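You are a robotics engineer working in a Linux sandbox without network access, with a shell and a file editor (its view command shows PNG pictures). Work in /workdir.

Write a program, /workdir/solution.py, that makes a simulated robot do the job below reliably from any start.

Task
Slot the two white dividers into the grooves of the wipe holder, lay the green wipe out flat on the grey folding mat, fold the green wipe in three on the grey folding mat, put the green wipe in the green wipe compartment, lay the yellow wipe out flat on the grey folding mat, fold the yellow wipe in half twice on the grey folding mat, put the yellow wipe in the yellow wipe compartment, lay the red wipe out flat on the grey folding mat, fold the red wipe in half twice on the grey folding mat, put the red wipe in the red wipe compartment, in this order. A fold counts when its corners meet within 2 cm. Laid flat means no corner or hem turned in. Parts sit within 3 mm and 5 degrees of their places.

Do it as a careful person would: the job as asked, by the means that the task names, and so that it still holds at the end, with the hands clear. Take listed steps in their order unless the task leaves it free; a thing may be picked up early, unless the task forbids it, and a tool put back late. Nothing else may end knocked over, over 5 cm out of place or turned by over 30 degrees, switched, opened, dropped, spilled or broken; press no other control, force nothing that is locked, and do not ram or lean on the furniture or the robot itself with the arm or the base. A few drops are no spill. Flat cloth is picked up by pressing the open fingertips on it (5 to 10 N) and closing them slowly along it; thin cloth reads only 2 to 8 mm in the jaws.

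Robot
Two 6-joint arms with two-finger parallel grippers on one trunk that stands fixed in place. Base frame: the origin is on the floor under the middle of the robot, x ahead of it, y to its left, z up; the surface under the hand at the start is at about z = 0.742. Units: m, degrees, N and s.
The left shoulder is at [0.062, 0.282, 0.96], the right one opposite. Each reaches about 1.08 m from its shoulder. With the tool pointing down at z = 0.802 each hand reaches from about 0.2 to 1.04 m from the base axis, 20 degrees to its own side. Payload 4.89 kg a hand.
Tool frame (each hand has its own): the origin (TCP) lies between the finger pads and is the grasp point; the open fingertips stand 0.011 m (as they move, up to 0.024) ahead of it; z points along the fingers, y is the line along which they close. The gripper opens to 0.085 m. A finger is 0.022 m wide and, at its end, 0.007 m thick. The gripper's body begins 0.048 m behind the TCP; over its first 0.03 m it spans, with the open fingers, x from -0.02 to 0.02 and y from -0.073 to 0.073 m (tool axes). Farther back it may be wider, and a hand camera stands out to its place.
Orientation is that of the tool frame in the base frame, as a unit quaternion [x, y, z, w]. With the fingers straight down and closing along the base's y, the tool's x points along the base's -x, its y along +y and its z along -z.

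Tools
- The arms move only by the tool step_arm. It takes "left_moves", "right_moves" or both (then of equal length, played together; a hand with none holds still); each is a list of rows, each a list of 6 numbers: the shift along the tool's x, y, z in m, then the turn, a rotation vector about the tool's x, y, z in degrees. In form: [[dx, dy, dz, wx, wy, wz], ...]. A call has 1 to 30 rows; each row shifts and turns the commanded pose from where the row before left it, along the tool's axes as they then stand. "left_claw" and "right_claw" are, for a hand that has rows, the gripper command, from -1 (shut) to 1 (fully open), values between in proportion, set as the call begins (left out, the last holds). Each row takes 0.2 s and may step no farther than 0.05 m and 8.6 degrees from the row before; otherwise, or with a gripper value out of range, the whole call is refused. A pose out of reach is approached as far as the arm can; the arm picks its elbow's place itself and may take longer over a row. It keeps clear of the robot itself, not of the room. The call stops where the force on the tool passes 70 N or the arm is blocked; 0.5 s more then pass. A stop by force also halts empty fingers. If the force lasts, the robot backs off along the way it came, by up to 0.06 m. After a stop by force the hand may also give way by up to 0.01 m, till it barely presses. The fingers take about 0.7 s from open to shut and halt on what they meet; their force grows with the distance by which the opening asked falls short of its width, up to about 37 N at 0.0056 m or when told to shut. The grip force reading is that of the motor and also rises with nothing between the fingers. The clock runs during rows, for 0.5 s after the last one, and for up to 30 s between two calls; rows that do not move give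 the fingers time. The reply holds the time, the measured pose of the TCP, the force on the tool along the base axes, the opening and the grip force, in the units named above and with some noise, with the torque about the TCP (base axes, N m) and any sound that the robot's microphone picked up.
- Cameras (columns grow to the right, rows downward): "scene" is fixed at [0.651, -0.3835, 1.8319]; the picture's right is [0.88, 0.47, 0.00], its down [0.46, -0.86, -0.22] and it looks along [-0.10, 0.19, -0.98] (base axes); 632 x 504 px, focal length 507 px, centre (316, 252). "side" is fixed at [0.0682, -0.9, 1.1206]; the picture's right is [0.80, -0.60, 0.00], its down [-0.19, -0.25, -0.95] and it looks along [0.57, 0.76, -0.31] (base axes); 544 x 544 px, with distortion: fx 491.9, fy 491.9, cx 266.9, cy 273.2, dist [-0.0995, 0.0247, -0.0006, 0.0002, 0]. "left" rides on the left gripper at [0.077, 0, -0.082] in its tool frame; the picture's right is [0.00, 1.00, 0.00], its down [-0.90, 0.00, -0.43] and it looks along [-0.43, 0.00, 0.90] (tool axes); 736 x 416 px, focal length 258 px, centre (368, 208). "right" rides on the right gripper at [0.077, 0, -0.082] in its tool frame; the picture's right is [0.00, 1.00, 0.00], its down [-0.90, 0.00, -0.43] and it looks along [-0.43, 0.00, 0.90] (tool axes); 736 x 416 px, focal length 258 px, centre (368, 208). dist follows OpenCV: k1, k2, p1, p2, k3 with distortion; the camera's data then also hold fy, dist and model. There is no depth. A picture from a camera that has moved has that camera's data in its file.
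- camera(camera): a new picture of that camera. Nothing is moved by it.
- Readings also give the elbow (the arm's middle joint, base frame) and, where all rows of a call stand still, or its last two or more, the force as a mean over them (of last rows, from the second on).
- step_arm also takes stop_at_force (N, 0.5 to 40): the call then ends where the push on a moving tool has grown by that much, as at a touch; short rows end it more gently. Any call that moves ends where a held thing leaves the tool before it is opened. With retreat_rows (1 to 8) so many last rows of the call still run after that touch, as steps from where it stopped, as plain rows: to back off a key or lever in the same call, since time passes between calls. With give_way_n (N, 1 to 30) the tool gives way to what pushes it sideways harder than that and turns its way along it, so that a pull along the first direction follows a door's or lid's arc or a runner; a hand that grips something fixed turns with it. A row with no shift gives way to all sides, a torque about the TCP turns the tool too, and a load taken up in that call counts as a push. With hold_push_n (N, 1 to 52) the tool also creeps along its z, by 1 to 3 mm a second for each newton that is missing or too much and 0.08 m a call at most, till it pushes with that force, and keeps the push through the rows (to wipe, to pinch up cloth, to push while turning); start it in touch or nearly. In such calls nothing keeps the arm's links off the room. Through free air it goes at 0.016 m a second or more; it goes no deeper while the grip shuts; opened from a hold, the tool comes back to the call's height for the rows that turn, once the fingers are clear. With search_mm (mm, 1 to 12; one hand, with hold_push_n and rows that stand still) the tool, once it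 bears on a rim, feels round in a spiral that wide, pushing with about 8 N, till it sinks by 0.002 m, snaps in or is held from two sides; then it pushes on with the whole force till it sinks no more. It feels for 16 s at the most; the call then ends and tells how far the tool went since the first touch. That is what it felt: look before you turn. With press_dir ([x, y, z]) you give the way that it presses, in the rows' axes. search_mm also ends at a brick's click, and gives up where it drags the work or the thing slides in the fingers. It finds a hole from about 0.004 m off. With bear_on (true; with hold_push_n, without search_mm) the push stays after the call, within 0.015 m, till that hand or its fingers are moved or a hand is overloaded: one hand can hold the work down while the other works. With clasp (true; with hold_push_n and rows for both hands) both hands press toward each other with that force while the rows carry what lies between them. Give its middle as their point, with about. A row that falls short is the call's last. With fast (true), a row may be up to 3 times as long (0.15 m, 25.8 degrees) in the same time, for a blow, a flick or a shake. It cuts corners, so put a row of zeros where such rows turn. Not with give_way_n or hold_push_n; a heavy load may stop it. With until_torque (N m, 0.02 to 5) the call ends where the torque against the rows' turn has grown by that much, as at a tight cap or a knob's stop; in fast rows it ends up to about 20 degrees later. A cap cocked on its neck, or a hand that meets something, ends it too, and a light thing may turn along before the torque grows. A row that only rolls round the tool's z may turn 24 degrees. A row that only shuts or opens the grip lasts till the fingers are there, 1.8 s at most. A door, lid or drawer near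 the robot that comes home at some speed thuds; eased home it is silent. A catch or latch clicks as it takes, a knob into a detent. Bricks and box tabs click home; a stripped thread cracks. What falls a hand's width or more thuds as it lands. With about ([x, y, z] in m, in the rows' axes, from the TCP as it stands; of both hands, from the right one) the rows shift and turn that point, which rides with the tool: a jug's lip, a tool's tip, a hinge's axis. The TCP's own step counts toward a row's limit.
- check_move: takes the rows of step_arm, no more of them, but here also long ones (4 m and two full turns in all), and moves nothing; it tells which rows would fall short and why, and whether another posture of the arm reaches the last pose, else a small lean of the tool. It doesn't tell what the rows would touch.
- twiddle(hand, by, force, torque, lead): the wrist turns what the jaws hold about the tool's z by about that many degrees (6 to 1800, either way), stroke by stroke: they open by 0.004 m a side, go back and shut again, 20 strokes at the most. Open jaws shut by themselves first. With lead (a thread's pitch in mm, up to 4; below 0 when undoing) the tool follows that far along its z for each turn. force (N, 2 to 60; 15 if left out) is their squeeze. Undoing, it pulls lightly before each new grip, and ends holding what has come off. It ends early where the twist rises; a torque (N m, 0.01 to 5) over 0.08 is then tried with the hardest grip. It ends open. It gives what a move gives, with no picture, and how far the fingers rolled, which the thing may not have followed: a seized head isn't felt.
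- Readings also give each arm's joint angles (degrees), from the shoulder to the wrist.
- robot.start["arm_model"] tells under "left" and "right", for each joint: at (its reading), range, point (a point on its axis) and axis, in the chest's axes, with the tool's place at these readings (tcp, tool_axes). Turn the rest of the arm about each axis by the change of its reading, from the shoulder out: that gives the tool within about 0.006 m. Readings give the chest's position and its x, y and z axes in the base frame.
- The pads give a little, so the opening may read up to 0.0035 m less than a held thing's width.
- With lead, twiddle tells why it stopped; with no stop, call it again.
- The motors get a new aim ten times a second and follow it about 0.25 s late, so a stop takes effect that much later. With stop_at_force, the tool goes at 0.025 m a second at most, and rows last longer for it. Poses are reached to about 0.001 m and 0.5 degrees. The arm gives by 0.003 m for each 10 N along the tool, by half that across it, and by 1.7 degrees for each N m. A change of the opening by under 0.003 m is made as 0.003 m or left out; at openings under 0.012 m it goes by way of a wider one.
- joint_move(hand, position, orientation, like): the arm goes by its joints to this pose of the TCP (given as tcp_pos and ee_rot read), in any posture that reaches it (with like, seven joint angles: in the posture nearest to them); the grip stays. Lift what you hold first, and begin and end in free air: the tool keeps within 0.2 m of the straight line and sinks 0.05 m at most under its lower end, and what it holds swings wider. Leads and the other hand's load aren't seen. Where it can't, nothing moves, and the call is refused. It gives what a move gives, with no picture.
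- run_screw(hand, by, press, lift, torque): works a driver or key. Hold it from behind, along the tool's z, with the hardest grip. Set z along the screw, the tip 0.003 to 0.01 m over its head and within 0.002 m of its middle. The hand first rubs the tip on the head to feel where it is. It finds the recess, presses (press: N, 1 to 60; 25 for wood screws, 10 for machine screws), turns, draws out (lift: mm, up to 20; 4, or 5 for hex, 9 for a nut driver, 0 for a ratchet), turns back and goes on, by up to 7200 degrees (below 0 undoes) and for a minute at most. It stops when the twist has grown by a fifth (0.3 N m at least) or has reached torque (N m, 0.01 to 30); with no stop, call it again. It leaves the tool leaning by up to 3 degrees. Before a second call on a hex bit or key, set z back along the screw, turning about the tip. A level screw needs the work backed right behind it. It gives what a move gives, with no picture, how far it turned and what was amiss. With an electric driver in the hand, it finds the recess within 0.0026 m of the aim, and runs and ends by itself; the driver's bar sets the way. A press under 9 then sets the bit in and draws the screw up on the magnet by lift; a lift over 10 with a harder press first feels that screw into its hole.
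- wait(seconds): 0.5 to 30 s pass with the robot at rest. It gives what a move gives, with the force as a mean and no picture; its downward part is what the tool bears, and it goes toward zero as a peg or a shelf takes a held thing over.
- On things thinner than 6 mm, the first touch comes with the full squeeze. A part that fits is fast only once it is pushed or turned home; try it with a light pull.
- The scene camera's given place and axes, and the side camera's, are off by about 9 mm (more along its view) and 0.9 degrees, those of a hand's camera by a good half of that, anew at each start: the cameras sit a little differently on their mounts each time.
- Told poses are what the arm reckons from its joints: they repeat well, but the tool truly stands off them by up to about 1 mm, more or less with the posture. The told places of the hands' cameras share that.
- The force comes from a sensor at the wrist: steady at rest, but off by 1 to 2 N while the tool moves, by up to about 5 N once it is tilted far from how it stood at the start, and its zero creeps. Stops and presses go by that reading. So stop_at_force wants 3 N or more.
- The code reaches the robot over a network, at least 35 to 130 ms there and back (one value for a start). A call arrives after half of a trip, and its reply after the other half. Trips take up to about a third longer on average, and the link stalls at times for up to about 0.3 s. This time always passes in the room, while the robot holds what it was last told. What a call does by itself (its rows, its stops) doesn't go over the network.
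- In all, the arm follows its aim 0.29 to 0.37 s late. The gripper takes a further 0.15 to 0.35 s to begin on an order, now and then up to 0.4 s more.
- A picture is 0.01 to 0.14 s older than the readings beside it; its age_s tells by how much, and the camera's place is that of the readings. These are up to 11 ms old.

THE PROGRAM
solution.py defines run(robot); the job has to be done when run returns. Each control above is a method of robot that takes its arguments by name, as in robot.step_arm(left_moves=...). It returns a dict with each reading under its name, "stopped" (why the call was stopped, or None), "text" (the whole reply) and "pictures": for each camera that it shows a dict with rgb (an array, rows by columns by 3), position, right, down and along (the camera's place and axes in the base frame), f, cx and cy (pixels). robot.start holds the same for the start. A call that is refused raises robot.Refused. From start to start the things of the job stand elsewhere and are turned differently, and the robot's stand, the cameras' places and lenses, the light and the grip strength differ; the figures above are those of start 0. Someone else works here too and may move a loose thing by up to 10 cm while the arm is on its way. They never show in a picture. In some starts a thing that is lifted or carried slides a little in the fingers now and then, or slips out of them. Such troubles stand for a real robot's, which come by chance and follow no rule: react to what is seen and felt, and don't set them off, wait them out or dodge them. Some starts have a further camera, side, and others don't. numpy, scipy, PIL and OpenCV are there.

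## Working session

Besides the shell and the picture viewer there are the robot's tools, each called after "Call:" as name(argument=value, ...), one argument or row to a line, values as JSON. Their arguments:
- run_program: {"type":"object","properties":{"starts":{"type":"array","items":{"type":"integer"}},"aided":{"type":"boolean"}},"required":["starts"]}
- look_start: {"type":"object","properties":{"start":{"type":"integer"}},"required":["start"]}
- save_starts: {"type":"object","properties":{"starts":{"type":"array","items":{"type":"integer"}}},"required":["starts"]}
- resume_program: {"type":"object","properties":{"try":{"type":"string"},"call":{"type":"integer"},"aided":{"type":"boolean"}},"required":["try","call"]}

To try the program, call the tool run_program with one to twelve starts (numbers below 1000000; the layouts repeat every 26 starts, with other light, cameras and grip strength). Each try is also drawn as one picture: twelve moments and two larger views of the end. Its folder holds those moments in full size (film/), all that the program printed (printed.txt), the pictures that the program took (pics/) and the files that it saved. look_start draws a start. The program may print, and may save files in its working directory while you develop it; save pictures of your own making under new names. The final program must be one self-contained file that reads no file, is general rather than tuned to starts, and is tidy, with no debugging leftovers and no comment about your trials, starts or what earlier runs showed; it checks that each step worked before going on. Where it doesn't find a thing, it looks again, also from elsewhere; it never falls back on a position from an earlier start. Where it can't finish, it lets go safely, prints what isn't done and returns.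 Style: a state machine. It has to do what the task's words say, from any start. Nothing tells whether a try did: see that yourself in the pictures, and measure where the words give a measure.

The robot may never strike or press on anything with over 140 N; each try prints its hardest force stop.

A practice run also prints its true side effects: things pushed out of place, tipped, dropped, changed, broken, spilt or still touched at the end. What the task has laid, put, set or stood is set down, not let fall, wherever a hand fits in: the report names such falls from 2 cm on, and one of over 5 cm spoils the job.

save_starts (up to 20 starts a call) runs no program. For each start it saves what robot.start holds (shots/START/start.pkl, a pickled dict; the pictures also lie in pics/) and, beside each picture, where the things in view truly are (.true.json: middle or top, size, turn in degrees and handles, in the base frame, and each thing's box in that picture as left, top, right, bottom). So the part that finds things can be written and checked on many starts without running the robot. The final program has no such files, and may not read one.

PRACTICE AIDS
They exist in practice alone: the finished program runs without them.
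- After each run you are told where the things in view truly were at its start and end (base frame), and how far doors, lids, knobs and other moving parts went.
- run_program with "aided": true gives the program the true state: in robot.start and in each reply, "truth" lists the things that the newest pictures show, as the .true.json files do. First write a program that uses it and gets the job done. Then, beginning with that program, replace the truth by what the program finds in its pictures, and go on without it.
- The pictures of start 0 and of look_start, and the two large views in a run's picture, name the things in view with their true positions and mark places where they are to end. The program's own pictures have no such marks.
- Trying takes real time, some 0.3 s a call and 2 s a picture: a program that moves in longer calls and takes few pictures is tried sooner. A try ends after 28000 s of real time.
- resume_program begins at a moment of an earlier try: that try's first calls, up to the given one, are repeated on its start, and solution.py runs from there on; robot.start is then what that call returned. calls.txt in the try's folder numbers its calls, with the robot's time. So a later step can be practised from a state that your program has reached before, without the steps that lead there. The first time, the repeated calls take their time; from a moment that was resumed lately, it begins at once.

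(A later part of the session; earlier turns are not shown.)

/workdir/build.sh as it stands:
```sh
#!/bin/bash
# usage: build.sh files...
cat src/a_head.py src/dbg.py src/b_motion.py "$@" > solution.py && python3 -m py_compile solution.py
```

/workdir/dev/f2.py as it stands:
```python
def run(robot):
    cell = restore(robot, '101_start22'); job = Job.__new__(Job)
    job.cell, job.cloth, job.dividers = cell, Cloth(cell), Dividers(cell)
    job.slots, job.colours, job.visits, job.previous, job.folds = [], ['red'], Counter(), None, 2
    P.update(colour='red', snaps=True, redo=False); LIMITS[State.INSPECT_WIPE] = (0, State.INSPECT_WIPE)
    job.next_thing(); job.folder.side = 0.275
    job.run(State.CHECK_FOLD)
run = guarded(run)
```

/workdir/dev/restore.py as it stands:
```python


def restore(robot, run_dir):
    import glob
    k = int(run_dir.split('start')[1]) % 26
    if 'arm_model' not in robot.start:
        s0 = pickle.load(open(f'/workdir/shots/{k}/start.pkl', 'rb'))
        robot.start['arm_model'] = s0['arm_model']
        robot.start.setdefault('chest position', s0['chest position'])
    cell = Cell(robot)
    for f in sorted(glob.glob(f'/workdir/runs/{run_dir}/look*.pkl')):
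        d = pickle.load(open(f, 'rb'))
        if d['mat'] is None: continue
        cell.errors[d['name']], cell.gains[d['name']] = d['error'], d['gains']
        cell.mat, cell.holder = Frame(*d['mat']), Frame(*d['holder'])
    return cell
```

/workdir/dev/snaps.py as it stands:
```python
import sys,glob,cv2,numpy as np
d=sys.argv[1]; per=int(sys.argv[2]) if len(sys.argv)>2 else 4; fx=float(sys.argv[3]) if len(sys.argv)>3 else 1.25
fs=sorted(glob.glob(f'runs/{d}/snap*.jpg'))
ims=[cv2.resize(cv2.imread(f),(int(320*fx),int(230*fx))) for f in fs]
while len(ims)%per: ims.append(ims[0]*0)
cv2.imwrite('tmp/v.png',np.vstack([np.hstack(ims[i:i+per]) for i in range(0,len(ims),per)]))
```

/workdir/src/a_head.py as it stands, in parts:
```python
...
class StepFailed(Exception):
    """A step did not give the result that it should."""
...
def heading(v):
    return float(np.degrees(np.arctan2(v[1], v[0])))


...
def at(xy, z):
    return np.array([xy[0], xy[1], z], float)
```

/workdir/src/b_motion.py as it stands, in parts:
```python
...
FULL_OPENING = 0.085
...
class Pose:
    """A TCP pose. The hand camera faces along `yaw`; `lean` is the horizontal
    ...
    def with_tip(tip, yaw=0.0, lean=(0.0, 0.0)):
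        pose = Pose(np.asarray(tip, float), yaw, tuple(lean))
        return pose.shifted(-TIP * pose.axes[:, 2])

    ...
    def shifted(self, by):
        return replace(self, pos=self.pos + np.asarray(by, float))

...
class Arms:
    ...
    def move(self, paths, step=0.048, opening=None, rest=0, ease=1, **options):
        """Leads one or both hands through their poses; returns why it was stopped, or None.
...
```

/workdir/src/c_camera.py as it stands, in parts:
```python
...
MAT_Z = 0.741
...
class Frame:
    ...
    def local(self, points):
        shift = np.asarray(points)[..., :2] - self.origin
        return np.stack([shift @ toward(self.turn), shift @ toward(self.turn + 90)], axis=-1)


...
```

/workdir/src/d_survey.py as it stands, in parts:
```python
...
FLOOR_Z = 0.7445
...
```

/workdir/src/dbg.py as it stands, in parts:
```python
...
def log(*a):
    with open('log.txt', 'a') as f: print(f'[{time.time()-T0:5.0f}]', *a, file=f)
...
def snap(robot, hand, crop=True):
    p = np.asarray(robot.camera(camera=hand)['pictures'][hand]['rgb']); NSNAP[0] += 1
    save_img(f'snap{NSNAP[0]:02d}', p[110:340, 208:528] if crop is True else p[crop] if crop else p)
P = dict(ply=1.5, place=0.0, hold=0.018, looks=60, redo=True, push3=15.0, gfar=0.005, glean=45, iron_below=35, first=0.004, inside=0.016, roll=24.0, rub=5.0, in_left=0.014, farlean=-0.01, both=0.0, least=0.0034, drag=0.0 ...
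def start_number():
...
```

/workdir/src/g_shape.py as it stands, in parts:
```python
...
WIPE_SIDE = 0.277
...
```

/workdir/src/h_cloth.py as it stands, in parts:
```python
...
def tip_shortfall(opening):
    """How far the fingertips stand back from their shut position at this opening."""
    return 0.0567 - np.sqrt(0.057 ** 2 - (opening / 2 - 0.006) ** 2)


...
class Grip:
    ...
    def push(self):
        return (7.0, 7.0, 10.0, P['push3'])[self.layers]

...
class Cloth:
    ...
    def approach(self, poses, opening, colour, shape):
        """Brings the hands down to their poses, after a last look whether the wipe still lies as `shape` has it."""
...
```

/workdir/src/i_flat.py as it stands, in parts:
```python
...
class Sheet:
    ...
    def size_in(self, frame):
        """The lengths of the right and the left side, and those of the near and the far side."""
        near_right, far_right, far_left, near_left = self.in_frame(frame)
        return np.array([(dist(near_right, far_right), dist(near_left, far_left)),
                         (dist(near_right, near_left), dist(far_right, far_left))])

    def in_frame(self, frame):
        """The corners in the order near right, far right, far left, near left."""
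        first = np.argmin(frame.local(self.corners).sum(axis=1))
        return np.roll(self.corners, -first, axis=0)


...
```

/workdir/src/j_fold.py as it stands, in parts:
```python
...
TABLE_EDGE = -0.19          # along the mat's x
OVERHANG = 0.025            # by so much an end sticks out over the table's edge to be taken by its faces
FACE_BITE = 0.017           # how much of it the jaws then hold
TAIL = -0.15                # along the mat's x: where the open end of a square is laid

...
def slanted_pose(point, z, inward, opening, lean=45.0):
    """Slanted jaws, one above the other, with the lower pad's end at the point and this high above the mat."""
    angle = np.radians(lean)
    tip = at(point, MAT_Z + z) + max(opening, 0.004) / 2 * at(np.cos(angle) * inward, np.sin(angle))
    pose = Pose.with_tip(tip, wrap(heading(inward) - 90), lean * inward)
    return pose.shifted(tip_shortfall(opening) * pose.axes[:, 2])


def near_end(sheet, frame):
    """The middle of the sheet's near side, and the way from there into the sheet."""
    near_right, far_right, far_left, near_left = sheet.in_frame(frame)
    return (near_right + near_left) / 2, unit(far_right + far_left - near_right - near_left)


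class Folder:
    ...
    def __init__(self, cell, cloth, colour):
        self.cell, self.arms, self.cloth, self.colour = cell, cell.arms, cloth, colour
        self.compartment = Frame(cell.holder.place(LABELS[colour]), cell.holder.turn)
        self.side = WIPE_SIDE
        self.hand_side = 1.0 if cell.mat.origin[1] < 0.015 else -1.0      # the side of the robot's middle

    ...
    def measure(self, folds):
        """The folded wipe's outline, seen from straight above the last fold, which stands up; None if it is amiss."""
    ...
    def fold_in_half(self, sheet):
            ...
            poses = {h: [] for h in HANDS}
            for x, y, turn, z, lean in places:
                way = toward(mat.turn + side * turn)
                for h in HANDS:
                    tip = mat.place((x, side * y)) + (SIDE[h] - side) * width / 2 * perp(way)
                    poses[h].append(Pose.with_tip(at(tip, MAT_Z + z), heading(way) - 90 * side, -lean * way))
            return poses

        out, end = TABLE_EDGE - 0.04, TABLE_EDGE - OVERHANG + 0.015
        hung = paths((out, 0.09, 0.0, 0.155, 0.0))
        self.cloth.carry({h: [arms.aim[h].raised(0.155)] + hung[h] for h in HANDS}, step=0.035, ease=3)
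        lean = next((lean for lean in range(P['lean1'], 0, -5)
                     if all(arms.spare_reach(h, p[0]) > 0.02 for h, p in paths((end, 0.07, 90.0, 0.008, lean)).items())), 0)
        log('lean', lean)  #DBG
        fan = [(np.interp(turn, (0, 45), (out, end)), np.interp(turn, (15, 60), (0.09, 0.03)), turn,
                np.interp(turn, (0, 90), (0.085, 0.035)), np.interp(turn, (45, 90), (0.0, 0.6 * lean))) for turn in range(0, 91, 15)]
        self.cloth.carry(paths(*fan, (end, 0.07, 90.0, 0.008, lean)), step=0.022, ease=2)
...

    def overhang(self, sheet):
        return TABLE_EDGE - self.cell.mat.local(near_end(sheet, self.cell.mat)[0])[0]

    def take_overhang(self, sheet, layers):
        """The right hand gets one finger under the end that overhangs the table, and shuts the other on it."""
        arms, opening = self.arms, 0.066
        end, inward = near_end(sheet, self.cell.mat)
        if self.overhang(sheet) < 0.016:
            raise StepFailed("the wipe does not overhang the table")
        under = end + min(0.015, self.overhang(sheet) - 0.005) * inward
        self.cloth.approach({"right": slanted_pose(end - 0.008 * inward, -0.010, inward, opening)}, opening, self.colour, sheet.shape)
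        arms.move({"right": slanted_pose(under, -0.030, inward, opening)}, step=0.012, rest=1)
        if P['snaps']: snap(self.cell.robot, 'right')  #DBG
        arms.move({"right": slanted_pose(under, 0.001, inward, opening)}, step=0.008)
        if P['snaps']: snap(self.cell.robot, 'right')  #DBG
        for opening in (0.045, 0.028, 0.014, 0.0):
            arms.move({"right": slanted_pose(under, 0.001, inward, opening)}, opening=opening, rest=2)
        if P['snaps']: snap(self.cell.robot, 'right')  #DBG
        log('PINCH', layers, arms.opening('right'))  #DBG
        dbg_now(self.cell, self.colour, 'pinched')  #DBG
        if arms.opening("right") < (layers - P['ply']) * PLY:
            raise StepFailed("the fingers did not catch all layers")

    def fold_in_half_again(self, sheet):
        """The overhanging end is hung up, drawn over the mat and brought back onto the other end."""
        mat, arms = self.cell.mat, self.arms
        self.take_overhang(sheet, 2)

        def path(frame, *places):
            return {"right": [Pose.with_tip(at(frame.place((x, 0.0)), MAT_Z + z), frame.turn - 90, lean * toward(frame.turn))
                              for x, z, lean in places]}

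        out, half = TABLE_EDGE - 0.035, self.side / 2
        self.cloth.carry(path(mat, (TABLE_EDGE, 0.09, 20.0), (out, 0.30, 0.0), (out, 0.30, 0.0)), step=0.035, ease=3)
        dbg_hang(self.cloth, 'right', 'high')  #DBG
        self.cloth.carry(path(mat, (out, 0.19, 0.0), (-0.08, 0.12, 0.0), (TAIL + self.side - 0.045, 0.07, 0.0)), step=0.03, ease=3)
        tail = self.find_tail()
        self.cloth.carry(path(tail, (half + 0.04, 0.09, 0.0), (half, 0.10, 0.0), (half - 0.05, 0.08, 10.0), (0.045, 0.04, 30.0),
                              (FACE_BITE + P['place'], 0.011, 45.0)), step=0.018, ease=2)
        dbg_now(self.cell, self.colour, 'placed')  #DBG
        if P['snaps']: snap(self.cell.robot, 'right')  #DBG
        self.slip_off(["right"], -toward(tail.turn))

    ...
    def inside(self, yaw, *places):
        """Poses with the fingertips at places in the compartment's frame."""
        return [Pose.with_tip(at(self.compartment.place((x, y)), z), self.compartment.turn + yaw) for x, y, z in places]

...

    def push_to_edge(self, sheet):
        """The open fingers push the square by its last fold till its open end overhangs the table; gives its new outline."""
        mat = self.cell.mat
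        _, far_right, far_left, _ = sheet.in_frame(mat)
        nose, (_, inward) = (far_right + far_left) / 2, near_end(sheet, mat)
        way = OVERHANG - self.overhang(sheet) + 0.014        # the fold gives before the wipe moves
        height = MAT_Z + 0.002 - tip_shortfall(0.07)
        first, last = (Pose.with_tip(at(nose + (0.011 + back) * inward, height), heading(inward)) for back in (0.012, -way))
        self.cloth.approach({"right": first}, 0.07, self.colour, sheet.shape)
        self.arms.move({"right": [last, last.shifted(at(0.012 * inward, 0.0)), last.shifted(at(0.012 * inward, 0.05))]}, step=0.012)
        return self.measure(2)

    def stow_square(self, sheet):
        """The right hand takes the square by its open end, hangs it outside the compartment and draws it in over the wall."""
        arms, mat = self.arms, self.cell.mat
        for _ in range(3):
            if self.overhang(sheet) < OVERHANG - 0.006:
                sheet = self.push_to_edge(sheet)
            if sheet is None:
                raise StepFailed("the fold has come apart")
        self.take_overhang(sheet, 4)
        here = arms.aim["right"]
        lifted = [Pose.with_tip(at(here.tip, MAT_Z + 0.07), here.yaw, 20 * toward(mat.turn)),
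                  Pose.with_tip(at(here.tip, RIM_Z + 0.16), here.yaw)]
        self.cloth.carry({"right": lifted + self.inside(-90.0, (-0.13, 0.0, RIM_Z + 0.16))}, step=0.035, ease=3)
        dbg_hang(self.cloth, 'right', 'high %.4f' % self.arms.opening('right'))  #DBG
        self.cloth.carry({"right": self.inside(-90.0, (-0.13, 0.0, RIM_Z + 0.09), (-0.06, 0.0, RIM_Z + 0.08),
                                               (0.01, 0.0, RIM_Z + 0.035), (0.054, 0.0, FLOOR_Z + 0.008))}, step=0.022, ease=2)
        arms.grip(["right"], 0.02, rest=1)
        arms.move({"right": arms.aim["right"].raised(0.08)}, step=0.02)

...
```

View /workdir/tmp/v.png

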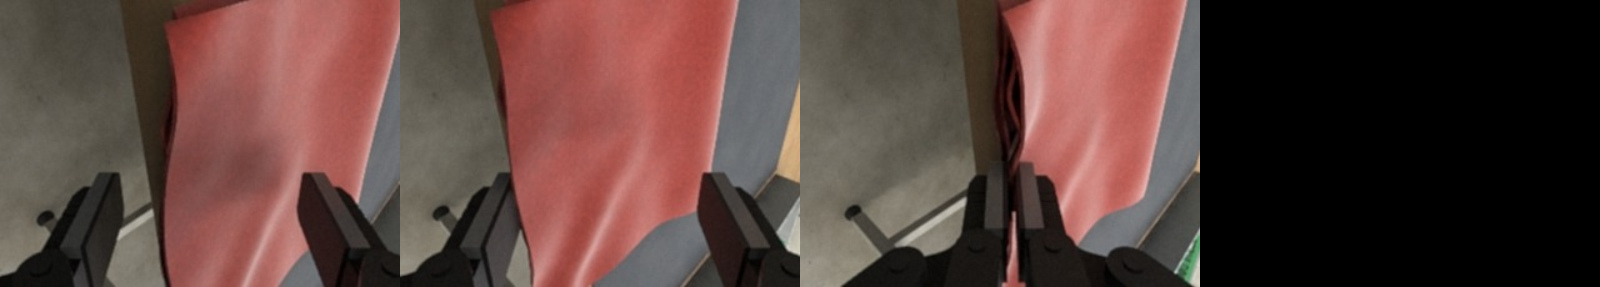

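```bash
cd /workdir; grep -E 'OUT' runs/102_start22/log.txt; python3 - <<'EOF'
s=open('src/j_fold.py').read()
old=s[s.index("        arms, opening = self.arms, 0.066\n"):s.index("        if P['snaps']: snap(self.cell.robot, 'right')  #DBG\n        log('PINCH', layers")]
new='''        arms, overhang = self.arms, self.overhang(sheet)
        end, inward = near_end(sheet, self.cell.mat)
        if overhang < OVERHANG[layers] - 0.009:
            raise StepFailed("the wipe does not overhang the table")
        self.bite = min(OVERHANG[layers] - P['spare%d' % layers], overhang - 0.005)
        under, deep = end + self.bite * inward, min(1.41 * overhang, 0.046) - 0.002
        self.cloth.approach({"right": slanted_pose(end - 0.008 * inward, self.bite - deep, inward, FULL_OPENING)},
                            FULL_OPENING, self.colour, sheet.shape)
        arms.move({"right": slanted_pose(under, -deep, inward, FULL_OPENING)}, step=0.012, rest=1)
        if P['snaps']: snap(self.cell.robot, 'right')  #DBG
        arms.move({"right": slanted_pose(under, 0.001, inward, FULL_OPENING)}, step=0.009)
        if P['snaps']: snap(self.cell.robot, 'right')  #DBG
        for opening in (0.05, 0.028, 0.014, 0.0):
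            arms.move({"right": slanted_pose(under, 0.001, inward, opening)}, opening=opening, rest=2)
'''
s=s.replace(old,new)
s=s.replace('''OVERHANG = 0.025            # by so much an end sticks out over the table's edge to be taken by its faces
FACE_BITE = 0.017           # how much of it the jaws then hold
''','''OVERHANG = {2: 0.025, 4: 0.033}     # by so much an end of so many layers sticks out to be taken by its faces
''')
s=s.replace("TABLE_EDGE - OVERHANG + 0.015","TABLE_EDGE - OVERHANG[2] + 0.015")
s=s.replace("(FACE_BITE + P['place'], 0.011, 45.0)","(self.bite + P['place'], 0.011, 45.0)")
s=s.replace("way = OVERHANG - self","way = OVERHANG[4] - self").replace("< OVERHANG - 0.006","< OVERHANG[4] - 0.006")
s=s.replace("        self.side = WIPE_SIDE\n","        self.side, self.bite = WIPE_SIDE, 0.0\n")
s=s.replace("(0.054, 0.0, FLOOR_Z + 0.008)","(0.072 - self.bite, 0.0, FLOOR_Z + 0.008)")
open('src/j_fold.py','w').write(s)
s=open('src/dbg.py').read()
s=s.replace("ply=1.5, place=0.0,","ply=1.5, place=0.007, spare2=0.008, spare4=0.003,")
open('src/dbg.py','w').write(s)
EOF
./build.sh src/[c-k]_*.py dev/restore.py dev/f2.py
```

```text
[   72] OUT [[-170, -61], [-27, -68], [-23, 76], [-169, 79]]
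[   82] OUT [[-215, -56], [-77, -68], [-70, 77], [-214, 83]]
```

Call:
resume_program(
  try="101_start22",
  call=104,
  aided=true,
)

```text
start 22: the program ran to its end; ended at 212 s after 28 calls; force stops 0; side effects: none; picture: runs/103_start22/film.png
truly, at the start (base frame, m): white divider middle [0.701, -0.365, 0.78], turned -90.0 degrees; white divider middle [0.745, -0.365, 0.78], turned -90.0 degrees; green wipe middle [0.773, 0.044, 0.754], its own corners [[0.785, 0.085, 0.741], [0.719, 0.136, 0.751], [0.746, -0.054, 0.741], [0.843, -0.058, 0.743]], 34% lying open; grey folding mat top [0.488, -0.005, 0.741], turned -90.0 degrees; green wipe compartment top [0.594, -0.373, 0.744], turned -90.0 degrees; yellow wipe middle [0.43, 0.308, 0.756], its own corners [[0.41, 0.272, 0.741], [0.478, 0.209, 0.756], [0.455, 0.411, 0.741], [0.35, 0.363, 0.742]], 28% lying open; yellow wipe compartment top [0.432, -0.287, 0.744], turned -90.0 degrees; red wipe middle [0.723, 0.383, 0.755], its own corners [[0.694, 0.367, 0.741], [0.645, 0.306, 0.748], [0.828, 0.4, 0.741], [0.799, 0.49, 0.742]], 35% lying open; red wipe compartment top [0.432, -0.459, 0.744], turned -90.0 degrees
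truly, at the end (base frame, m): white divider middle [0.701, -0.365, 0.78], turned -90.0 degrees; white divider middle [0.745, -0.365, 0.78], turned -90.0 degrees; green wipe middle [0.773, 0.044, 0.754], its own corners [[0.785, 0.085, 0.741], [0.719, 0.136, 0.751], [0.746, -0.054, 0.741], [0.843, -0.058, 0.743]], 34% lying open; grey folding mat top [0.488, -0.005, 0.741], turned -90.0 degrees; green wipe compartment top [0.594, -0.373, 0.744], turned -90.0 degrees; yellow wipe middle [0.43, 0.308, 0.756], its own corners [[0.41, 0.272, 0.741], [0.478, 0.209, 0.755], [0.455, 0.411, 0.741], [0.35, 0.363, 0.742]], 28% lying open; yellow wipe compartment top [0.432, -0.287, 0.744], turned -90.0 degrees; red wipe middle [0.449, -0.461, 0.748], its own corners [[0.522, -0.526, 0.745], [0.497, -0.528, 0.753], [0.51, -0.524, 0.755], [0.52, -0.525, 0.751]], 27% lying open; red wipe compartment top [0.432, -0.459, 0.744], turned -90.0 degrees
Done.
```

```bash
cd /workdir; d=$(ls runs | tail -1); grep -E 'TRUE|HANG|PINCH|TAIL|SIZE|lean|FAILED|BEYOND|Trace|short|OUT' runs/$d/log.txt | cut -c1-260; python3 - $d <<'EOF'
import sys,glob,pickle,cv2,numpy as np
d=sys.argv[1]
f=sorted(glob.glob(f'runs/{d}/look*.pkl'))[-1]
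cv2.imwrite(f'runs/{d}/snap99.jpg',np.ascontiguousarray(pickle.load(open(f,'rb'))['pic']['rgb'][93:323,208:528,::-1]))
EOF
python3 dev/snaps.py $d 4
```

```text
[    2] TRUE look2 r 0.25 -163,-58,20 -155,-62,1 -160,-58,4 -162,-57,10 max2d 9 3d 21
[    2] OUT [[-170, -61], [-27, -68], [-23, 76], [-169, 79]]
[    2] SIZE 2 [[5.0, 8.0], [2.0, 6.0]] miss [-0.  0.  1.  6.] dent [1. 1. 1. 0.]
[   14] TRUE look2 r 0.25 -220,-55,9 -206,-59,-5 -212,-55,-8 -217,-54,-1 max2d 15 3d 20
[   14] OUT [[-218, -58], [-87, -68], [-80, 78], [-218, 81]]
[   14] SIZE 2 [[-6.0, 1.0], [1.0, 8.0]] miss [-1.  0.  2. 10.] dent [1. 1. 1. 1.]
[   35] PINCH 4 0.0044
[   35] TRUE pinched r 0.25 -217,-55,23 -210,-58,2 -217,-54,7 -217,-53,14 max2d 9 3d 22
[   52] HANG high 0.0040 8,-67,24 -39,-52,2 -11,-61,18 -6,-65,22
[   77] TRUE STOWED r 0.27 34,-522,4 9,-524,12 22,-520,14 32,-521,10 max2d 25 3d 26
[   77] BEYOND 8 [19. -0.]
[   77] SIZE -1 [[8.0, 2.0], [4.0, -1.0]] miss [3. 4. 3. 0.] dent [1. 1. 1. 0.]
```

View /workdir/tmp/v.png

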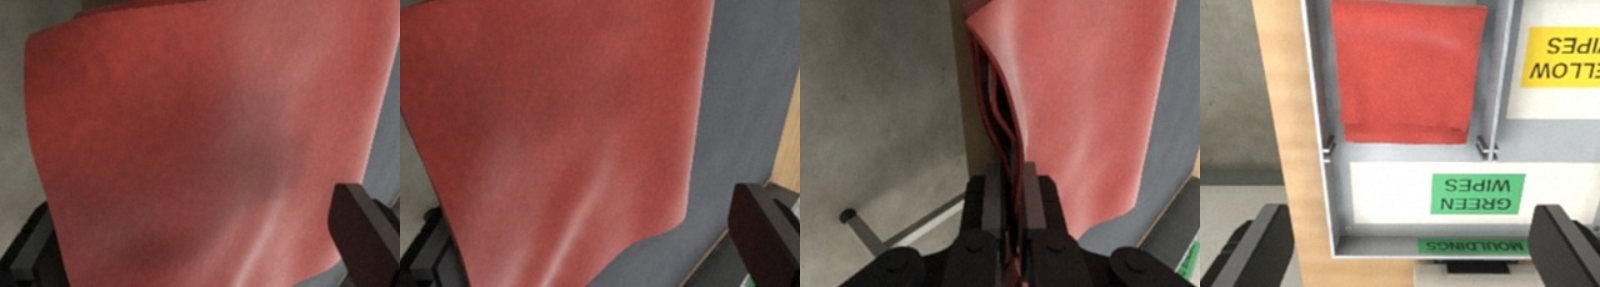

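```bash
cd /workdir; python3 - <<'EOF'
s=open('src/j_fold.py').read()
s=s.replace("self.inside(-90.0,","self.inside(P['syaw'],")
s=s.replace("(0.072 - self.bite, 0.0","(0.066 - self.bite, 0.0")
open('src/j_fold.py','w').write(s)
s=open('src/dbg.py').read()
s=s.replace("ply=1.5,","syaw=90.0, ply=1.5,")
open('src/dbg.py','w').write(s)
EOF
cat > dev/res.sh <<'EOF'
d=$(ls runs | tail -1); grep -E 'TRUE|HANG|PINCH|TAIL|SIZE|lean|FAILED|BEYOND|Trace|short|OUT' runs/$d/log.txt | cut -c1-260; python3 - $d <<'EOF2'
import sys,glob,pickle,cv2,numpy as np
d=sys.argv[1]
f=sorted(glob.glob(f'runs/{d}/look*.pkl'))[-1]
cv2.imwrite(f'runs/{d}/snap99.jpg',np.ascontiguousarray(pickle.load(open(f,'rb'))['pic']['rgb'][53:283,208:528,::-1]))
EOF2
python3 dev/snaps.py $d 4; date
EOF
sed -i "s/Counter(), None, 2/Counter(), None, 1/; s/snaps=True/snaps=False/" dev/f2.py
./build.sh src/[c-k]_*.py dev/restore.py dev/f2.py
```

```text
(no output)
```

Call:
resume_program(
  try="099_start22",
  call=81,
  aided=true,
)

```text
start 22: the program ran to its end; ended at 193 s after 37 calls; force stops 0; side effects: none; picture: runs/104_start22/film.png
truly, at the start (base frame, m): white divider middle [0.701, -0.365, 0.78], turned -90.0 degrees; white divider middle [0.745, -0.365, 0.78], turned -90.0 degrees; green wipe middle [0.773, 0.044, 0.754], its own corners [[0.785, 0.085, 0.741], [0.719, 0.136, 0.751], [0.746, -0.054, 0.741], [0.843, -0.058, 0.743]], 34% lying open; grey folding mat top [0.488, -0.005, 0.741], turned -90.0 degrees; green wipe compartment top [0.594, -0.373, 0.744], turned -90.0 degrees; yellow wipe middle [0.43, 0.308, 0.756], its own corners [[0.41, 0.272, 0.741], [0.478, 0.209, 0.756], [0.455, 0.411, 0.741], [0.35, 0.363, 0.742]], 28% lying open;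 yellow wipe compartment top [0.432, -0.287, 0.744], turned -90.0 degrees; red wipe middle [0.723, 0.383, 0.755], its own corners [[0.694, 0.367, 0.741], [0.645, 0.306, 0.748], [0.828, 0.4, 0.741], [0.799, 0.49, 0.742]], 35% lying open; red wipe compartment top [0.432, -0.459, 0.744], turned -90.0 degrees
truly, at the end (base frame, m): white divider middle [0.701, -0.365, 0.78], turned -90.0 degrees; white divider middle [0.745, -0.365, 0.78], turned -90.0 degrees; green wipe middle [0.773, 0.044, 0.754], its own corners [[0.785, 0.085, 0.741], [0.719, 0.136, 0.751], [0.746, -0.054, 0.741], [0.843, -0.058, 0.743]], 34% lying open; grey folding mat top [0.488, -0.005, 0.741], turned -90.0 degrees; green wipe compartment top [0.594, -0.373, 0.744], turned -90.0 degrees; yellow wipe middle [0.43, 0.308, 0.756], its own corners [[0.41, 0.272, 0.741], [0.478, 0.209, 0.755], [0.455, 0.411, 0.741], [0.35, 0.363, 0.742]], 28% lying open; yellow wipe compartment top [0.432, -0.287, 0.744], turned -90.0 degrees; red wipe middle [0.319, -0.009, 0.735], its own corners [[0.271, -0.074, 0.697], [0.292, -0.074, 0.699], [0.29, -0.074, 0.7], [0.28, -0.069, 0.693]], 20% lying open; red wipe compartment top [0.432, -0.459, 0.744], turned -90.0 degrees
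stow: the fold has come apart
Not done: the red wipe
```

```bash
cd /workdir; bash dev/res.sh
```

```text
[    3] TRUE look1 r 0.52 -215,-51,3 62,-53,7 63,-56,2 -213,-50,-9 max2d 3 3d 12
[    3] OUT [[-208, -56], [62, -59], [61, 81], [-213, 84]]
[    3] SIZE 1 [[-4.0, -1.0], [2.0, 2.0]] miss [2. 4. 3. 9.] dent [1. 1. 1. 3.]
[   26] PINCH 2 0.0053
[   26] TRUE pinched r 0.51 -217,-51,6 59,-54,7 61,-57,2 -212,-45,-15 max2d 8 3d 22
[   43] HANG high -23,-62,10 29,-62,-255 16,-56,-258 -39,-41,-15
[   60] TRUE laid r 0.43 87,-64,90 -140,-71,8 -140,-69,11 43,-37,63 max2d 2 3d 4
[   60] TAIL [-147.   -5.] 0.7
[   75] TRUE placed r 0.25 -143,-68,20 -140,-72,6 -140,-71,9 -140,-49,5 max2d 23 3d 24
[   86] TRUE look2 r 0.25 -143,-69,16 -140,-72,6 -140,-71,9 -140,-49,5 max2d 23 3d 23
[   86] OUT [[-141, -74], [-8, -76], [-8, 68], [-154, 66]]
[   86] SIZE 2 [[-4.0, 8.0], [4.0, 7.0]] miss [ 9. -2. -0.  2.] dent [2. 1. 1. 1.]
[   99] TRUE look2 r 0.25 -226,-69,2 -207,-71,-20 -209,-71,-18 -209,-49,-18 max2d 26 3d 33
[   99] OUT [[-216, -71], [-93, -78], [-92, 69], [-208, 67]]
[   99] SIZE 2 [[-15.0, -22.0], [1.0, 9.0]] miss [-0.  1.  2.  9.] dent [2. 1. 0. 4.]
[  111] TRUE look2 r 0.2 -217,-70,-44 -196,-70,-42 -198,-70,-41 -208,-65,-48 max2d 21 3d 21
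[  111] OUT [[-198, -71], [-113, -81], [-112, 69], [-198, 68]]
[  111] SIZE 2 [[-52.0, -52.0], [1.0, 13.0]] miss [1. 6. 3. 3.] dent [1. 2. 0. 2.]
[  111] FAILED the fold has come apart
[  113] TRUE look2 r 0.2 -217,-70,-44 -196,-70,-42 -198,-70,-41 -208,-65,-48 max2d 21 3d 21
[  113] OUT [[-198, -71], [-113, -81], [-112, 69], [-197, 68]]
[  113] SIZE 2 [[-52.0, -52.0], [1.0, 13.0]] miss [1. 6. 2. 3.] dent [1. 2. 0. 2.]
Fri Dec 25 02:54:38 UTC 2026
```

```bash
cd /workdir; python3 - <<'EOF'
s=open('src/j_fold.py').read()
old=s[s.index("    def overhang(self, sheet):"):s.index("        if P['snaps']: snap(self.cell.robot, 'right')  #DBG\n        log('PINCH', layers")]
new='''    def overhang(self, sheet, length):
        """How much of a wipe of this length is over the table's edge. What droops there looks shorter than it is."""
        near_right, far_right, far_left, near_left = self.cell.mat.local(sheet.in_frame(self.cell.mat))[:, 0]
        seen = TABLE_EDGE - (near_right + near_left) / 2
        return float(np.clip(TABLE_EDGE - (far_right + far_left) / 2 + length, seen, seen + 0.4 * max(seen, 0.0)))

    def take_overhang(self, sheet, layers, length):
        """The right hand gets one finger under the end that overhangs the table, swings that end up and shuts on it."""
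        arms, mat, overhang = self.arms, self.cell.mat, self.overhang(sheet, length)
        log('OVER', round(1000 * overhang))  #DBG
        if abs(overhang - OVERHANG[layers]) > 0.012:
            raise StepFailed("the wipe does not overhang the table as it should")
        end, inward = near_end(sheet, mat)
        brink, self.bite = end + (TABLE_EDGE - mat.local(end)[0]) * inward, 0.8 * overhang

        def pose(out, z, opening=FULL_OPENING):
            return slanted_pose(brink - max(out, 0.005) * inward, z, inward, opening)

        self.cloth.approach({"right": pose(overhang + 0.008, -0.012)}, FULL_OPENING, self.colour, sheet.shape)
        arms.move({"right": pose(0.0, -0.044)}, step=0.014, rest=1)
        if P['snaps']: snap(self.cell.robot, 'right')  #DBG
        arms.move({"right": [pose(out * overhang, max(z * overhang, -0.044)) for out, z in ((0.1, -1.35), (0.3, -1.07), (0.42, -0.6), (0.2, 0.04))]},
                  step=0.009)
        if P['snaps']: snap(self.cell.robot, 'right')  #DBG
        for opening in (0.05, 0.028, 0.014, 0.0):
            arms.move({"right": pose(0.2 * overhang, 0.001, opening)}, opening=opening, rest=2)
'''
s=s.replace(old,new)
s=s.replace("self.take_overhang(sheet, 2)","self.take_overhang(sheet, 2, self.side)")
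s=s.replace("OVERHANG = {2: 0.025, 4: 0.033} ","OVERHANG = {2: 0.025, 4: 0.031} ")
old=s[s.index("    def push_to_edge"):s.index("        here = arms.aim[\"right\"]\n        lifted")]
new='''    def push(self, sheet, way):
        """The open fingers push the square by its last fold so far toward its open end; gives its new outline."""
        mat = self.cell.mat
        _, far_right, far_left, _ = sheet.in_frame(mat)
        nose, (_, inward) = (far_right + far_left) / 2, near_end(sheet, mat)
        height = MAT_Z + 0.002 - tip_shortfall(0.07)
        first, last = (Pose.with_tip(at(nose + (0.011 + back) * inward, height), heading(inward)) for back in (0.012, -way - 0.007))
        self.cloth.approach({"right": first}, 0.07, self.colour, sheet.shape)
        self.arms.move({"right": [last, last.shifted(at(0.012 * inward, 0.0)), last.shifted(at(0.012 * inward, 0.05))]}, step=0.012)
        return self.measure(2)

    def stow_square(self, sheet):
        """The right hand takes the square by its open end, hangs it outside the compartment and draws it in over the wall."""
        arms, mat = self.arms, self.cell.mat
        length = sheet.size_in(mat)[0].mean()
        for _ in range(3):
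            if self.overhang(sheet, length) < OVERHANG[4] - 0.005:
                sheet = self.push(sheet, OVERHANG[4] - self.overhang(sheet, length))
            if sheet is None:
                raise StepFailed("the fold has come apart")
        self.take_overhang(sheet, 4, length)
'''
s=s.replace(old,new)
open('src/j_fold.py','w').write(s)
s=open('src/dbg.py').read()
s=s.replace("place=0.007, spare2=0.008, spare4=0.003,","place=0.003,")
open('src/dbg.py','w').write(s)
EOF
sed -i "s/snaps=False/snaps=True/" dev/f2.py; sed -i 's/|OUT/|OUT|OVER/' dev/res.sh; grep -n 'def size_in' -A8 src/i_flat.py
./build.sh src/[c-k]_*.py dev/restore.py dev/f2.py
```

```text
31:    def size_in(self, frame):
32-        """The lengths of the right and the left side, and those of the near and the far side."""
33-        near_right, far_right, far_left, near_left = self.in_frame(frame)
34-        return np.array([(dist(near_right, far_right), dist(near_left, far_left)),
35-                         (dist(near_right, near_left), dist(far_right, far_left))])
36-
37-    def in_frame(self, frame):
38-        """The corners in the order near right, far right, far left, near left."""
39-        first = np.argmin(frame.local(self.corners).sum(axis=1))
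```

Call:
resume_program(
  try="099_start22",
  call=81,
  aided=true,
)

```text
start 22: the program ran to its end; ended at 408 s after 209 calls; force stops 0; side effects: none; picture: runs/105_start22/film.png
truly, at the start (base frame, m): white divider middle [0.701, -0.365, 0.78], turned -90.0 degrees; white divider middle [0.745, -0.365, 0.78], turned -90.0 degrees; green wipe middle [0.773, 0.044, 0.754], its own corners [[0.785, 0.085, 0.741], [0.719, 0.136, 0.751], [0.746, -0.054, 0.741], [0.843, -0.058, 0.743]], 34% lying open; grey folding mat top [0.488, -0.005, 0.741], turned -90.0 degrees; green wipe compartment top [0.594, -0.373, 0.744], turned -90.0 degrees; yellow wipe middle [0.43, 0.308, 0.756], its own corners [[0.41, 0.272, 0.741], [0.478, 0.209, 0.756], [0.455, 0.411, 0.741], [0.35, 0.363, 0.742]], 28% lying open; yellow wipe compartment top [0.432, -0.287, 0.744], turned -90.0 degrees; red wipe middle [0.723, 0.383, 0.755], its own corners [[0.694, 0.367, 0.741], [0.645, 0.306, 0.748], [0.828, 0.4, 0.741], [0.799, 0.49, 0.742]], 35% lying open; red wipe compartment top [0.432, -0.459, 0.744], turned -90.0 degrees
truly, at the end (base frame, m): white divider middle [0.701, -0.365, 0.78], turned -90.0 degrees; white divider middle [0.745, -0.365, 0.78], turned -90.0 degrees; green wipe middle [0.773, 0.044, 0.754], its own corners [[0.785, 0.085, 0.741], [0.719, 0.136, 0.751], [0.746, -0.054, 0.741], [0.843, -0.058, 0.743]], 34% lying open; grey folding mat top [0.488, -0.005, 0.741], turned -90.0 degrees; green wipe compartment top [0.594, -0.373, 0.744], turned -90.0 degrees; yellow wipe middle [0.43, 0.308, 0.756], its own corners [[0.41, 0.272, 0.741], [0.478, 0.209, 0.755], [0.455, 0.411, 0.741], [0.35, 0.363, 0.742]], 28%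 lying open; yellow wipe compartment top [0.432, -0.287, 0.744], turned -90.0 degrees; red wipe middle [0.372, -0.002, 0.748], its own corners [[0.297, -0.066, 0.75], [0.326, -0.078, 0.75], [0.293, -0.045, 0.742], [0.311, -0.066, 0.747]], 27% lying open; red wipe compartment top [0.432, -0.459, 0.744], turned -90.0 degrees
stow: the wipe does not overhang the table as it should
stow: the wipe does not overhang the table as it should
stow: the wipe does not overhang the table as it should
stow: the wipe does not overhang the table as it should
stow: the wipe does not overhang the table as it should
stow: the wipe does not overhang the table as it should
stow: the wipe does not overhang the table as it should
stow: the wipe does not overhang the table as it should
Not done: the red wipe
```

```bash
cd /workdir; bash dev/res.sh
```

```text
[    2] TRUE look1 r 0.52 -215,-51,3 62,-53,7 63,-56,2 -213,-50,-9 max2d 3 3d 12
[    2] OUT [[-208, -56], [62, -59], [61, 81], [-213, 84]]
[    2] SIZE 1 [[-4.0, -1.0], [2.0, 2.0]] miss [2. 4. 3. 9.] dent [1. 1. 1. 3.]
[    2] OVER 23
[   24] PINCH 2 0.0023
[   24] TRUE pinched r 0.5 -222,-46,4 55,-56,7 60,-57,2 -215,-42,-9 max2d 8 3d 15
[   32] HANG high -22,-58,15 6,-61,-255 -1,-50,-275 -22,-55,0
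[   44] TRUE laid r 0.45 76,-63,93 -142,-77,9 -166,-45,6 69,-62,73 max2d 40 3d 40
[   44] TAIL [-165.   -5.] 0.9
[   56] TRUE placed r 0.27 -166,-65,15 -142,-78,8 -167,-46,4 -147,-66,8 max2d 41 3d 41
[   68] TRUE look2 r 0.28 -163,-65,12 -142,-78,8 -167,-46,4 -147,-66,8 max2d 41 3d 41
[   68] OUT [[-166, -77], [-21, -74], [-21, 67], [-166, 77]]
[   68] SIZE 2 [[8.0, 8.0], [16.0, 3.0]] miss [ 8. -1. -0. 12.] dent [2. 0. 2. 2.]
[   82] TRUE look2 r 0.28 -189,-62,11 -162,-73,10 -194,-41,1 -174,-62,7 max2d 29 3d 30
[   82] OUT [[-190, -72], [-44, -76], [-49, 71], [-196, 79]]
[   82] SIZE 2 [[9.0, 10.0], [13.0, 9.0]] miss [19.  6.  3. -0.] dent [2. 3. 1. 2.]
[   95] TRUE look2 r 0.27 -189,-62,11 -162,-73,10 -194,-41,1 -174,-62,7 max2d 29 3d 30
[   95] OUT [[-190, -72], [-45, -75], [-50, 72], [-197, 78]]
[   95] SIZE 2 [[8.0, 9.0], [13.0, 10.0]] miss [18.  6.  3. -0.] dent [2. 3. 1. 2.]
[  109] TRUE look2 r 0.27 -189,-62,11 -162,-74,10 -194,-41,1 -175,-62,7 max2d 30 3d 30
[  109] OUT [[-190, -73], [-45, -74], [-51, 73], [-197, 78]]
[  109] SIZE 2 [[8.0, 9.0], [13.0, 9.0]] miss [18.  7.  3.  0.] dent [2. 3. 1. 2.]
[  109] OVER 4
[  109] FAILED the wipe does not overhang the table as it should
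[  110] TRUE look2 r 0.27 -189,-62,11 -162,-74,10 -194,-41,1 -175,-62,7 max2d 30 3d 30
[  110] OUT [[-190, -73], [-45, -74], [-51, 73], [-197, 78]]
[  110] SIZE 2 [[8.0, 9.0], [13.0, 9.0]] miss [18.  7.  3.  0.] dent [2. 3. 1. 2.]
[  122] TRUE look2 r 0.27 -189,-62,11 -162,-74,10 -194,-41,1 -175,-62,7 max2d 30 3d 30
[  122] OUT [[-190, -73], [-45, -73], [-52, 73], [-197, 78]]
[  122] SIZE 2 [[8.0, 8.0], [13.0, 9.0]] miss [18.  8.  3.  0.] dent [2. 3. 1. 2.]
[  134] TRUE look2 r 0.27 -189,-62,10 -162,-74,10 -194,-41,1 -175,-62,7 max2d 30 3d 30
[  134] OUT [[-190, -73], [-45, -73], [-51, 73], [-197, 78]]
[  134] SIZE 2 [[8.0, 8.0], [13.0, 9.0]] miss [18.  8.  3.  1.] dent [2. 3. 1. 2.]
[  145] TRUE look2 r 0.27 -189,-62,10 -162,-74,10 -194,-41,1 -175,-62,7 max2d 30 3d 30
[  145] OUT [[-190, -73], [-45, -73], [-51, 73], [-197, 78]]
[  145] SIZE 2 [[8.0, 8.0], [14.0, 8.0]] miss [18.  8.  3.  1.] dent [2. 2. 1. 2.]
[  145] OVER 4
[  145] FAILED the wipe does not overhang the table as it should
[  147] TRUE look2 r 0.27 -189,-62,10 -162,-74,10 -194,-41,1 -175,-62,7 max2d 30 3d 30
[  147] OUT [[-190, -73], [-45, -73], [-51, 73], [-197, 78]]
[  147] SIZE 2 [[8.0, 8.0], [14.0, 8.0]] miss [18.  8.  3.  0.] dent [2. 2. 1. 2.]
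[  159] TRUE look2 r 0.27 -189,-62,10 -162,-74,9 -194,-41,1 -175,-62,7 max2d 30 3d 30
[  159] OUT [[-190, -73], [-45, -73], [-52, 73], [-197, 78]]
[  159] SIZE 2 [[7.0, 8.0], [13.0, 8.0]] miss [18.  8.  3.  0.] dent [3. 3. 1. 2.]
[  169] TRUE look2 r 0.27 -190,-62,10 -162,-74,9 -194,-41,1 -175,-62,7 max2d 30 3d 30
[  169] OUT [[-190, -73], [-45, -73], [-51, 72], [-197, 78]]
[  169] SIZE 2 [[8.0, 8.0], [14.0, 8.0]] miss [18.  7.  3.  1.] dent [2. 3. 1. 2.]
[  182] TRUE look2 r 0.27 -190,-62,10 -162,-74,9 -194,-41,1 -175,-62,7 max2d 30 3d 30
[  182] OUT [[-190, -73], [-44, -73], [-52, 73], [-197, 78]]
[  182] SIZE 2 [[8.0, 7.0], [14.0, 8.0]] miss [18.  8.  3.  0.] dent [2. 3. 1. 2.]
[  182] OVER 4
[  182] FAILED the wipe does not overhang the table as it should
[  183] TRUE look2 r 0.27 -190,-62,10 -162,-74,9 -194,-41,1 -175,-62,7 max2d 30 3d 30
[  183] OUT [[-190, -73], [-44, -73], [-52, 73], [-197, 78]]
[  183] SIZE 2 [[8.0, 7.0], [14.0, 8.0]] miss [18.  8.  3.  0.] dent [2. 3. 1. 2.]
[  195] TRUE look2 r 0.27 -190,-62,10 -162,-74,9 -194,-41,1 -175,-62,7 max2d 30 3d 30
[  195] OUT [[-190, -73], [-44, -73], [-52, 72], [-197, 78]]
[  195] SIZE 2 [[8.0, 7.0], [14.0, 8.0]] miss [18.  8.  3.  0.] dent [2. 3. 1. 2.]
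[  207] TRUE look2 r 0.27 -190,-62,10 -162,-74,9 -194,-41,1 -175,-62,7 max2d 30 3d 30
[  207] OUT [[-190, -73], [-45, -73], [-53, 73], [-197, 78]]
[  207] SIZE 2 [[7.0, 7.0], [14.0, 8.0]] miss [18.  8.  3.  0.] dent [3. 3. 1. 2.]
[  221] TRUE look2 r 0.27 -190,-62,10 -162,-74,9 -195,-41,1 -176,-62,7 max2d 30 3d 30
[  221] OUT [[-191, -73], [-45, -73], [-53, 73], [-197, 78]]
[  221] SIZE 2 [[8.0, 6.0], [14.0, 8.0]] miss [15.  8.  3.  0.] dent [3. 3. 1. 2.]
[  221] OVER 4
[  221] FAILED the wipe does not overhang the table as it should
[  222] TRUE look2 r 0.27 -190,-62,10 -162,-74,9 -195,-41,1 -176,-62,7 max2d 30 3d 30
[  222] OUT [[-191, -73], [-45, -73], [-53, 73], [-197, 79]]
[  222] SIZE 2 [[8.0, 7.0], [14.0, 8.0]] miss [16.  8.  3.  0.] dent [3. 3. 1. 2.]
[  235] TRUE look2 r 0.27 -191,-62,10 -162,-74,9 -195,-41,1 -176,-62,7 max2d 31 3d 31
[  235] OUT [[-190, -73], [-45, -73], [-53, 73], [-197, 78]]
[  235] SIZE 2 [[7.0, 7.0], [14.0, 8.0]] miss [15.  8.  3.  0.] dent [2. 3. 1. 2.]
[  247] TRUE look2 r 0.27 -190,-62,10 -162,-74,9 -195,-41,1 -176,-62,7 max2d 30 3d 30
[  247] OUT [[-190, -73], [-45, -73], [-53, 73], [-197, 78]]
[  247] SIZE 2 [[8.0, 6.0], [13.0, 9.0]] miss [15.  7.  3.  0.] dent [3. 4. 1. 2.]
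[  257] TRUE look2 r 0.27 -191,-62,9 -162,-74,9 -195,-41,1 -176,-62,7 max2d 31 3d 31
[  257] OUT [[-190, -73], [-45, -73], [-53, 74], [-197, 77]]
[  257] SIZE 2 [[7.0, 7.0], [13.0, 9.0]] miss [14.  7.  3.  1.] dent [2. 4. 1. 2.]
[  257] OVER 4
[  257] FAILED the wipe does not overhang the table as it should
[  259] TRUE look2 r 0.27 -191,-62,9 -162,-74,9 -195,-41,1 -176,-62,7 max2d 31 3d 31
[  259] OUT [[-190, -73], [-45, -73], [-53, 74], [-197, 77]]
[  259] SIZE 2 [[7.0, 7.0], [13.0, 9.0]] miss [14.  7.  3.  1.] dent [2. 4. 1. 2.]
[  269] TRUE look2 r 0.27 -191,-62,9 -162,-74,9 -195,-41,1 -176,-62,7 max2d 31 3d 31
[  269] OUT [[-191, -73], [-45, -72], [-53, 74], [-197, 78]]
[  269] SIZE 2 [[8.0, 6.0], [13.0, 9.0]] miss [14.  8.  3.  1.] dent [2. 3. 1. 2.]
[  281] TRUE look2 r 0.27 -191,-62,9 -162,-74,9 -195,-41,1 -176,-62,7 max2d 31 3d 31
[  281] OUT [[-190, -73], [-45, -73], [-53, 73], [-197, 77]]
[  281] SIZE 2 [[7.0, 7.0], [13.0, 9.0]] miss [14.  7.  3.  1.] dent [2. 4. 1. 2.]
[  292] TRUE look2 r 0.27 -191,-62,9 -162,-74,9 -195,-41,1 -176,-62,6 max2d 31 3d 31
[  292] OUT [[-190, -73], [-45, -73], [-54, 74], [-197, 77]]
[  292] SIZE 2 [[8.0, 6.0], [13.0, 9.0]] miss [14.  8.  3.  1.] dent [2. 3. 1. 2.]
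[  292] OVER 4
[  292] FAILED the wipe does not overhang the table as it should
[  294] TRUE look2 r 0.27 -191,-62,9 -162,-74,9 -195,-41,1 -176,-62,6 max2d 31 3d 31
[  294] OUT [[-191, -73], [-45, -73], [-53, 73], [-197, 77]]
[  294] SIZE 2 [[8.0, 6.0], [13.0, 9.0]] miss [14.  8.  3.  1.] dent [2. 3. 1. 2.]
[  305] TRUE look2 r 0.27 -191,-62,9 -162,-74,9 -195,-41,1 -176,-62,6 max2d 31 3d 31
[  305] OUT [[-190, -73], [-46, -72], [-54, 74], [-197, 77]]
[  305] SIZE 2 [[7.0, 6.0], [13.0, 9.0]] miss [14.  8.  3.  1.] dent [2. 4. 1. 2.]
[  316] TRUE look2 r 0.27 -191,-62,9 -162,-74,9 -195,-41,1 -177,-62,6 max2d 31 3d 31
[  316] OUT [[-191, -73], [-45, -72], [-54, 74], [-197, 78]]
[  316] SIZE 2 [[8.0, 6.0], [13.0, 9.0]] miss [13.  8.  4.  0.] dent [2. 4. 1. 2.]
[  328] TRUE look2 r 0.27 -191,-62,9 -162,-74,9 -195,-41,1 -177,-62,6 max2d 31 3d 31
[  328] OUT [[-191, -73], [-45, -73], [-54, 74], [-197, 77]]
[  328] SIZE 2 [[8.0, 6.0], [13.0, 9.0]] miss [13.  8.  3.  1.] dent [2. 4. 1. 2.]
[  328] OVER 4
[  328] FAILED the wipe does not overhang the table as it should
[  330] TRUE look2 r 0.27 -191,-62,9 -162,-74,9 -195,-41,1 -177,-62,6 max2d 31 3d 31
[  330] OUT [[-191, -73], [-45, -73], [-54, 74], [-197, 77]]
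[  330] SIZE 2 [[8.0, 6.0], [13.0, 9.0]] miss [13.  8.  3.  1.] dent [2. 4. 1. 2.]
[  340] TRUE look2 r 0.27 -191,-62,9 -162,-74,9 -195,-41,1 -177,-62,6 max2d 31 3d 31
[  340] OUT [[-191, -73], [-46, -72], [-54, 74], [-197, 77]]
[  340] SIZE 2 [[8.0, 5.0], [13.0, 9.0]] miss [13.  8.  3.  1.] dent [2. 4. 1. 2.]
[  351] TRUE look2 r 0.27 -191,-62,9 -162,-74,9 -195,-41,1 -177,-62,6 max2d 31 3d 31
[  351] OUT [[-190, -73], [-45, -73], [-53, 74], [-197, 77]]
[  351] SIZE 2 [[8.0, 6.0], [13.0, 9.0]] miss [13.  8.  3.  1.] dent [2. 4. 1. 2.]
[  362] TRUE look2 r 0.27 -191,-62,9 -162,-74,9 -195,-41,1 -177,-62,6 max2d 31 3d 31
[  362] OUT [[-191, -73], [-46, -72], [-53, 74], [-197, 78]]
[  362] SIZE 2 [[8.0, 6.0], [13.0, 9.0]] miss [13.  8.  3.  1.] dent [2. 4. 1. 2.]
[  362] OVER 4
[  362] FAILED the wipe does not overhang the table as it should
[  364] TRUE look2 r 0.27 -191,-62,9 -162,-74,9 -195,-41,1 -177,-62,6 max2d 31 3d 31
[  364] OUT [[-191, -73], [-46, -72], [-53, 74], [-197, 78]]
[  364] SIZE 2 [[8.0, 6.0], [13.0, 9.0]] miss [13.  8.  3.  1.] dent [2. 3. 1. 2.]
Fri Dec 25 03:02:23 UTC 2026
```

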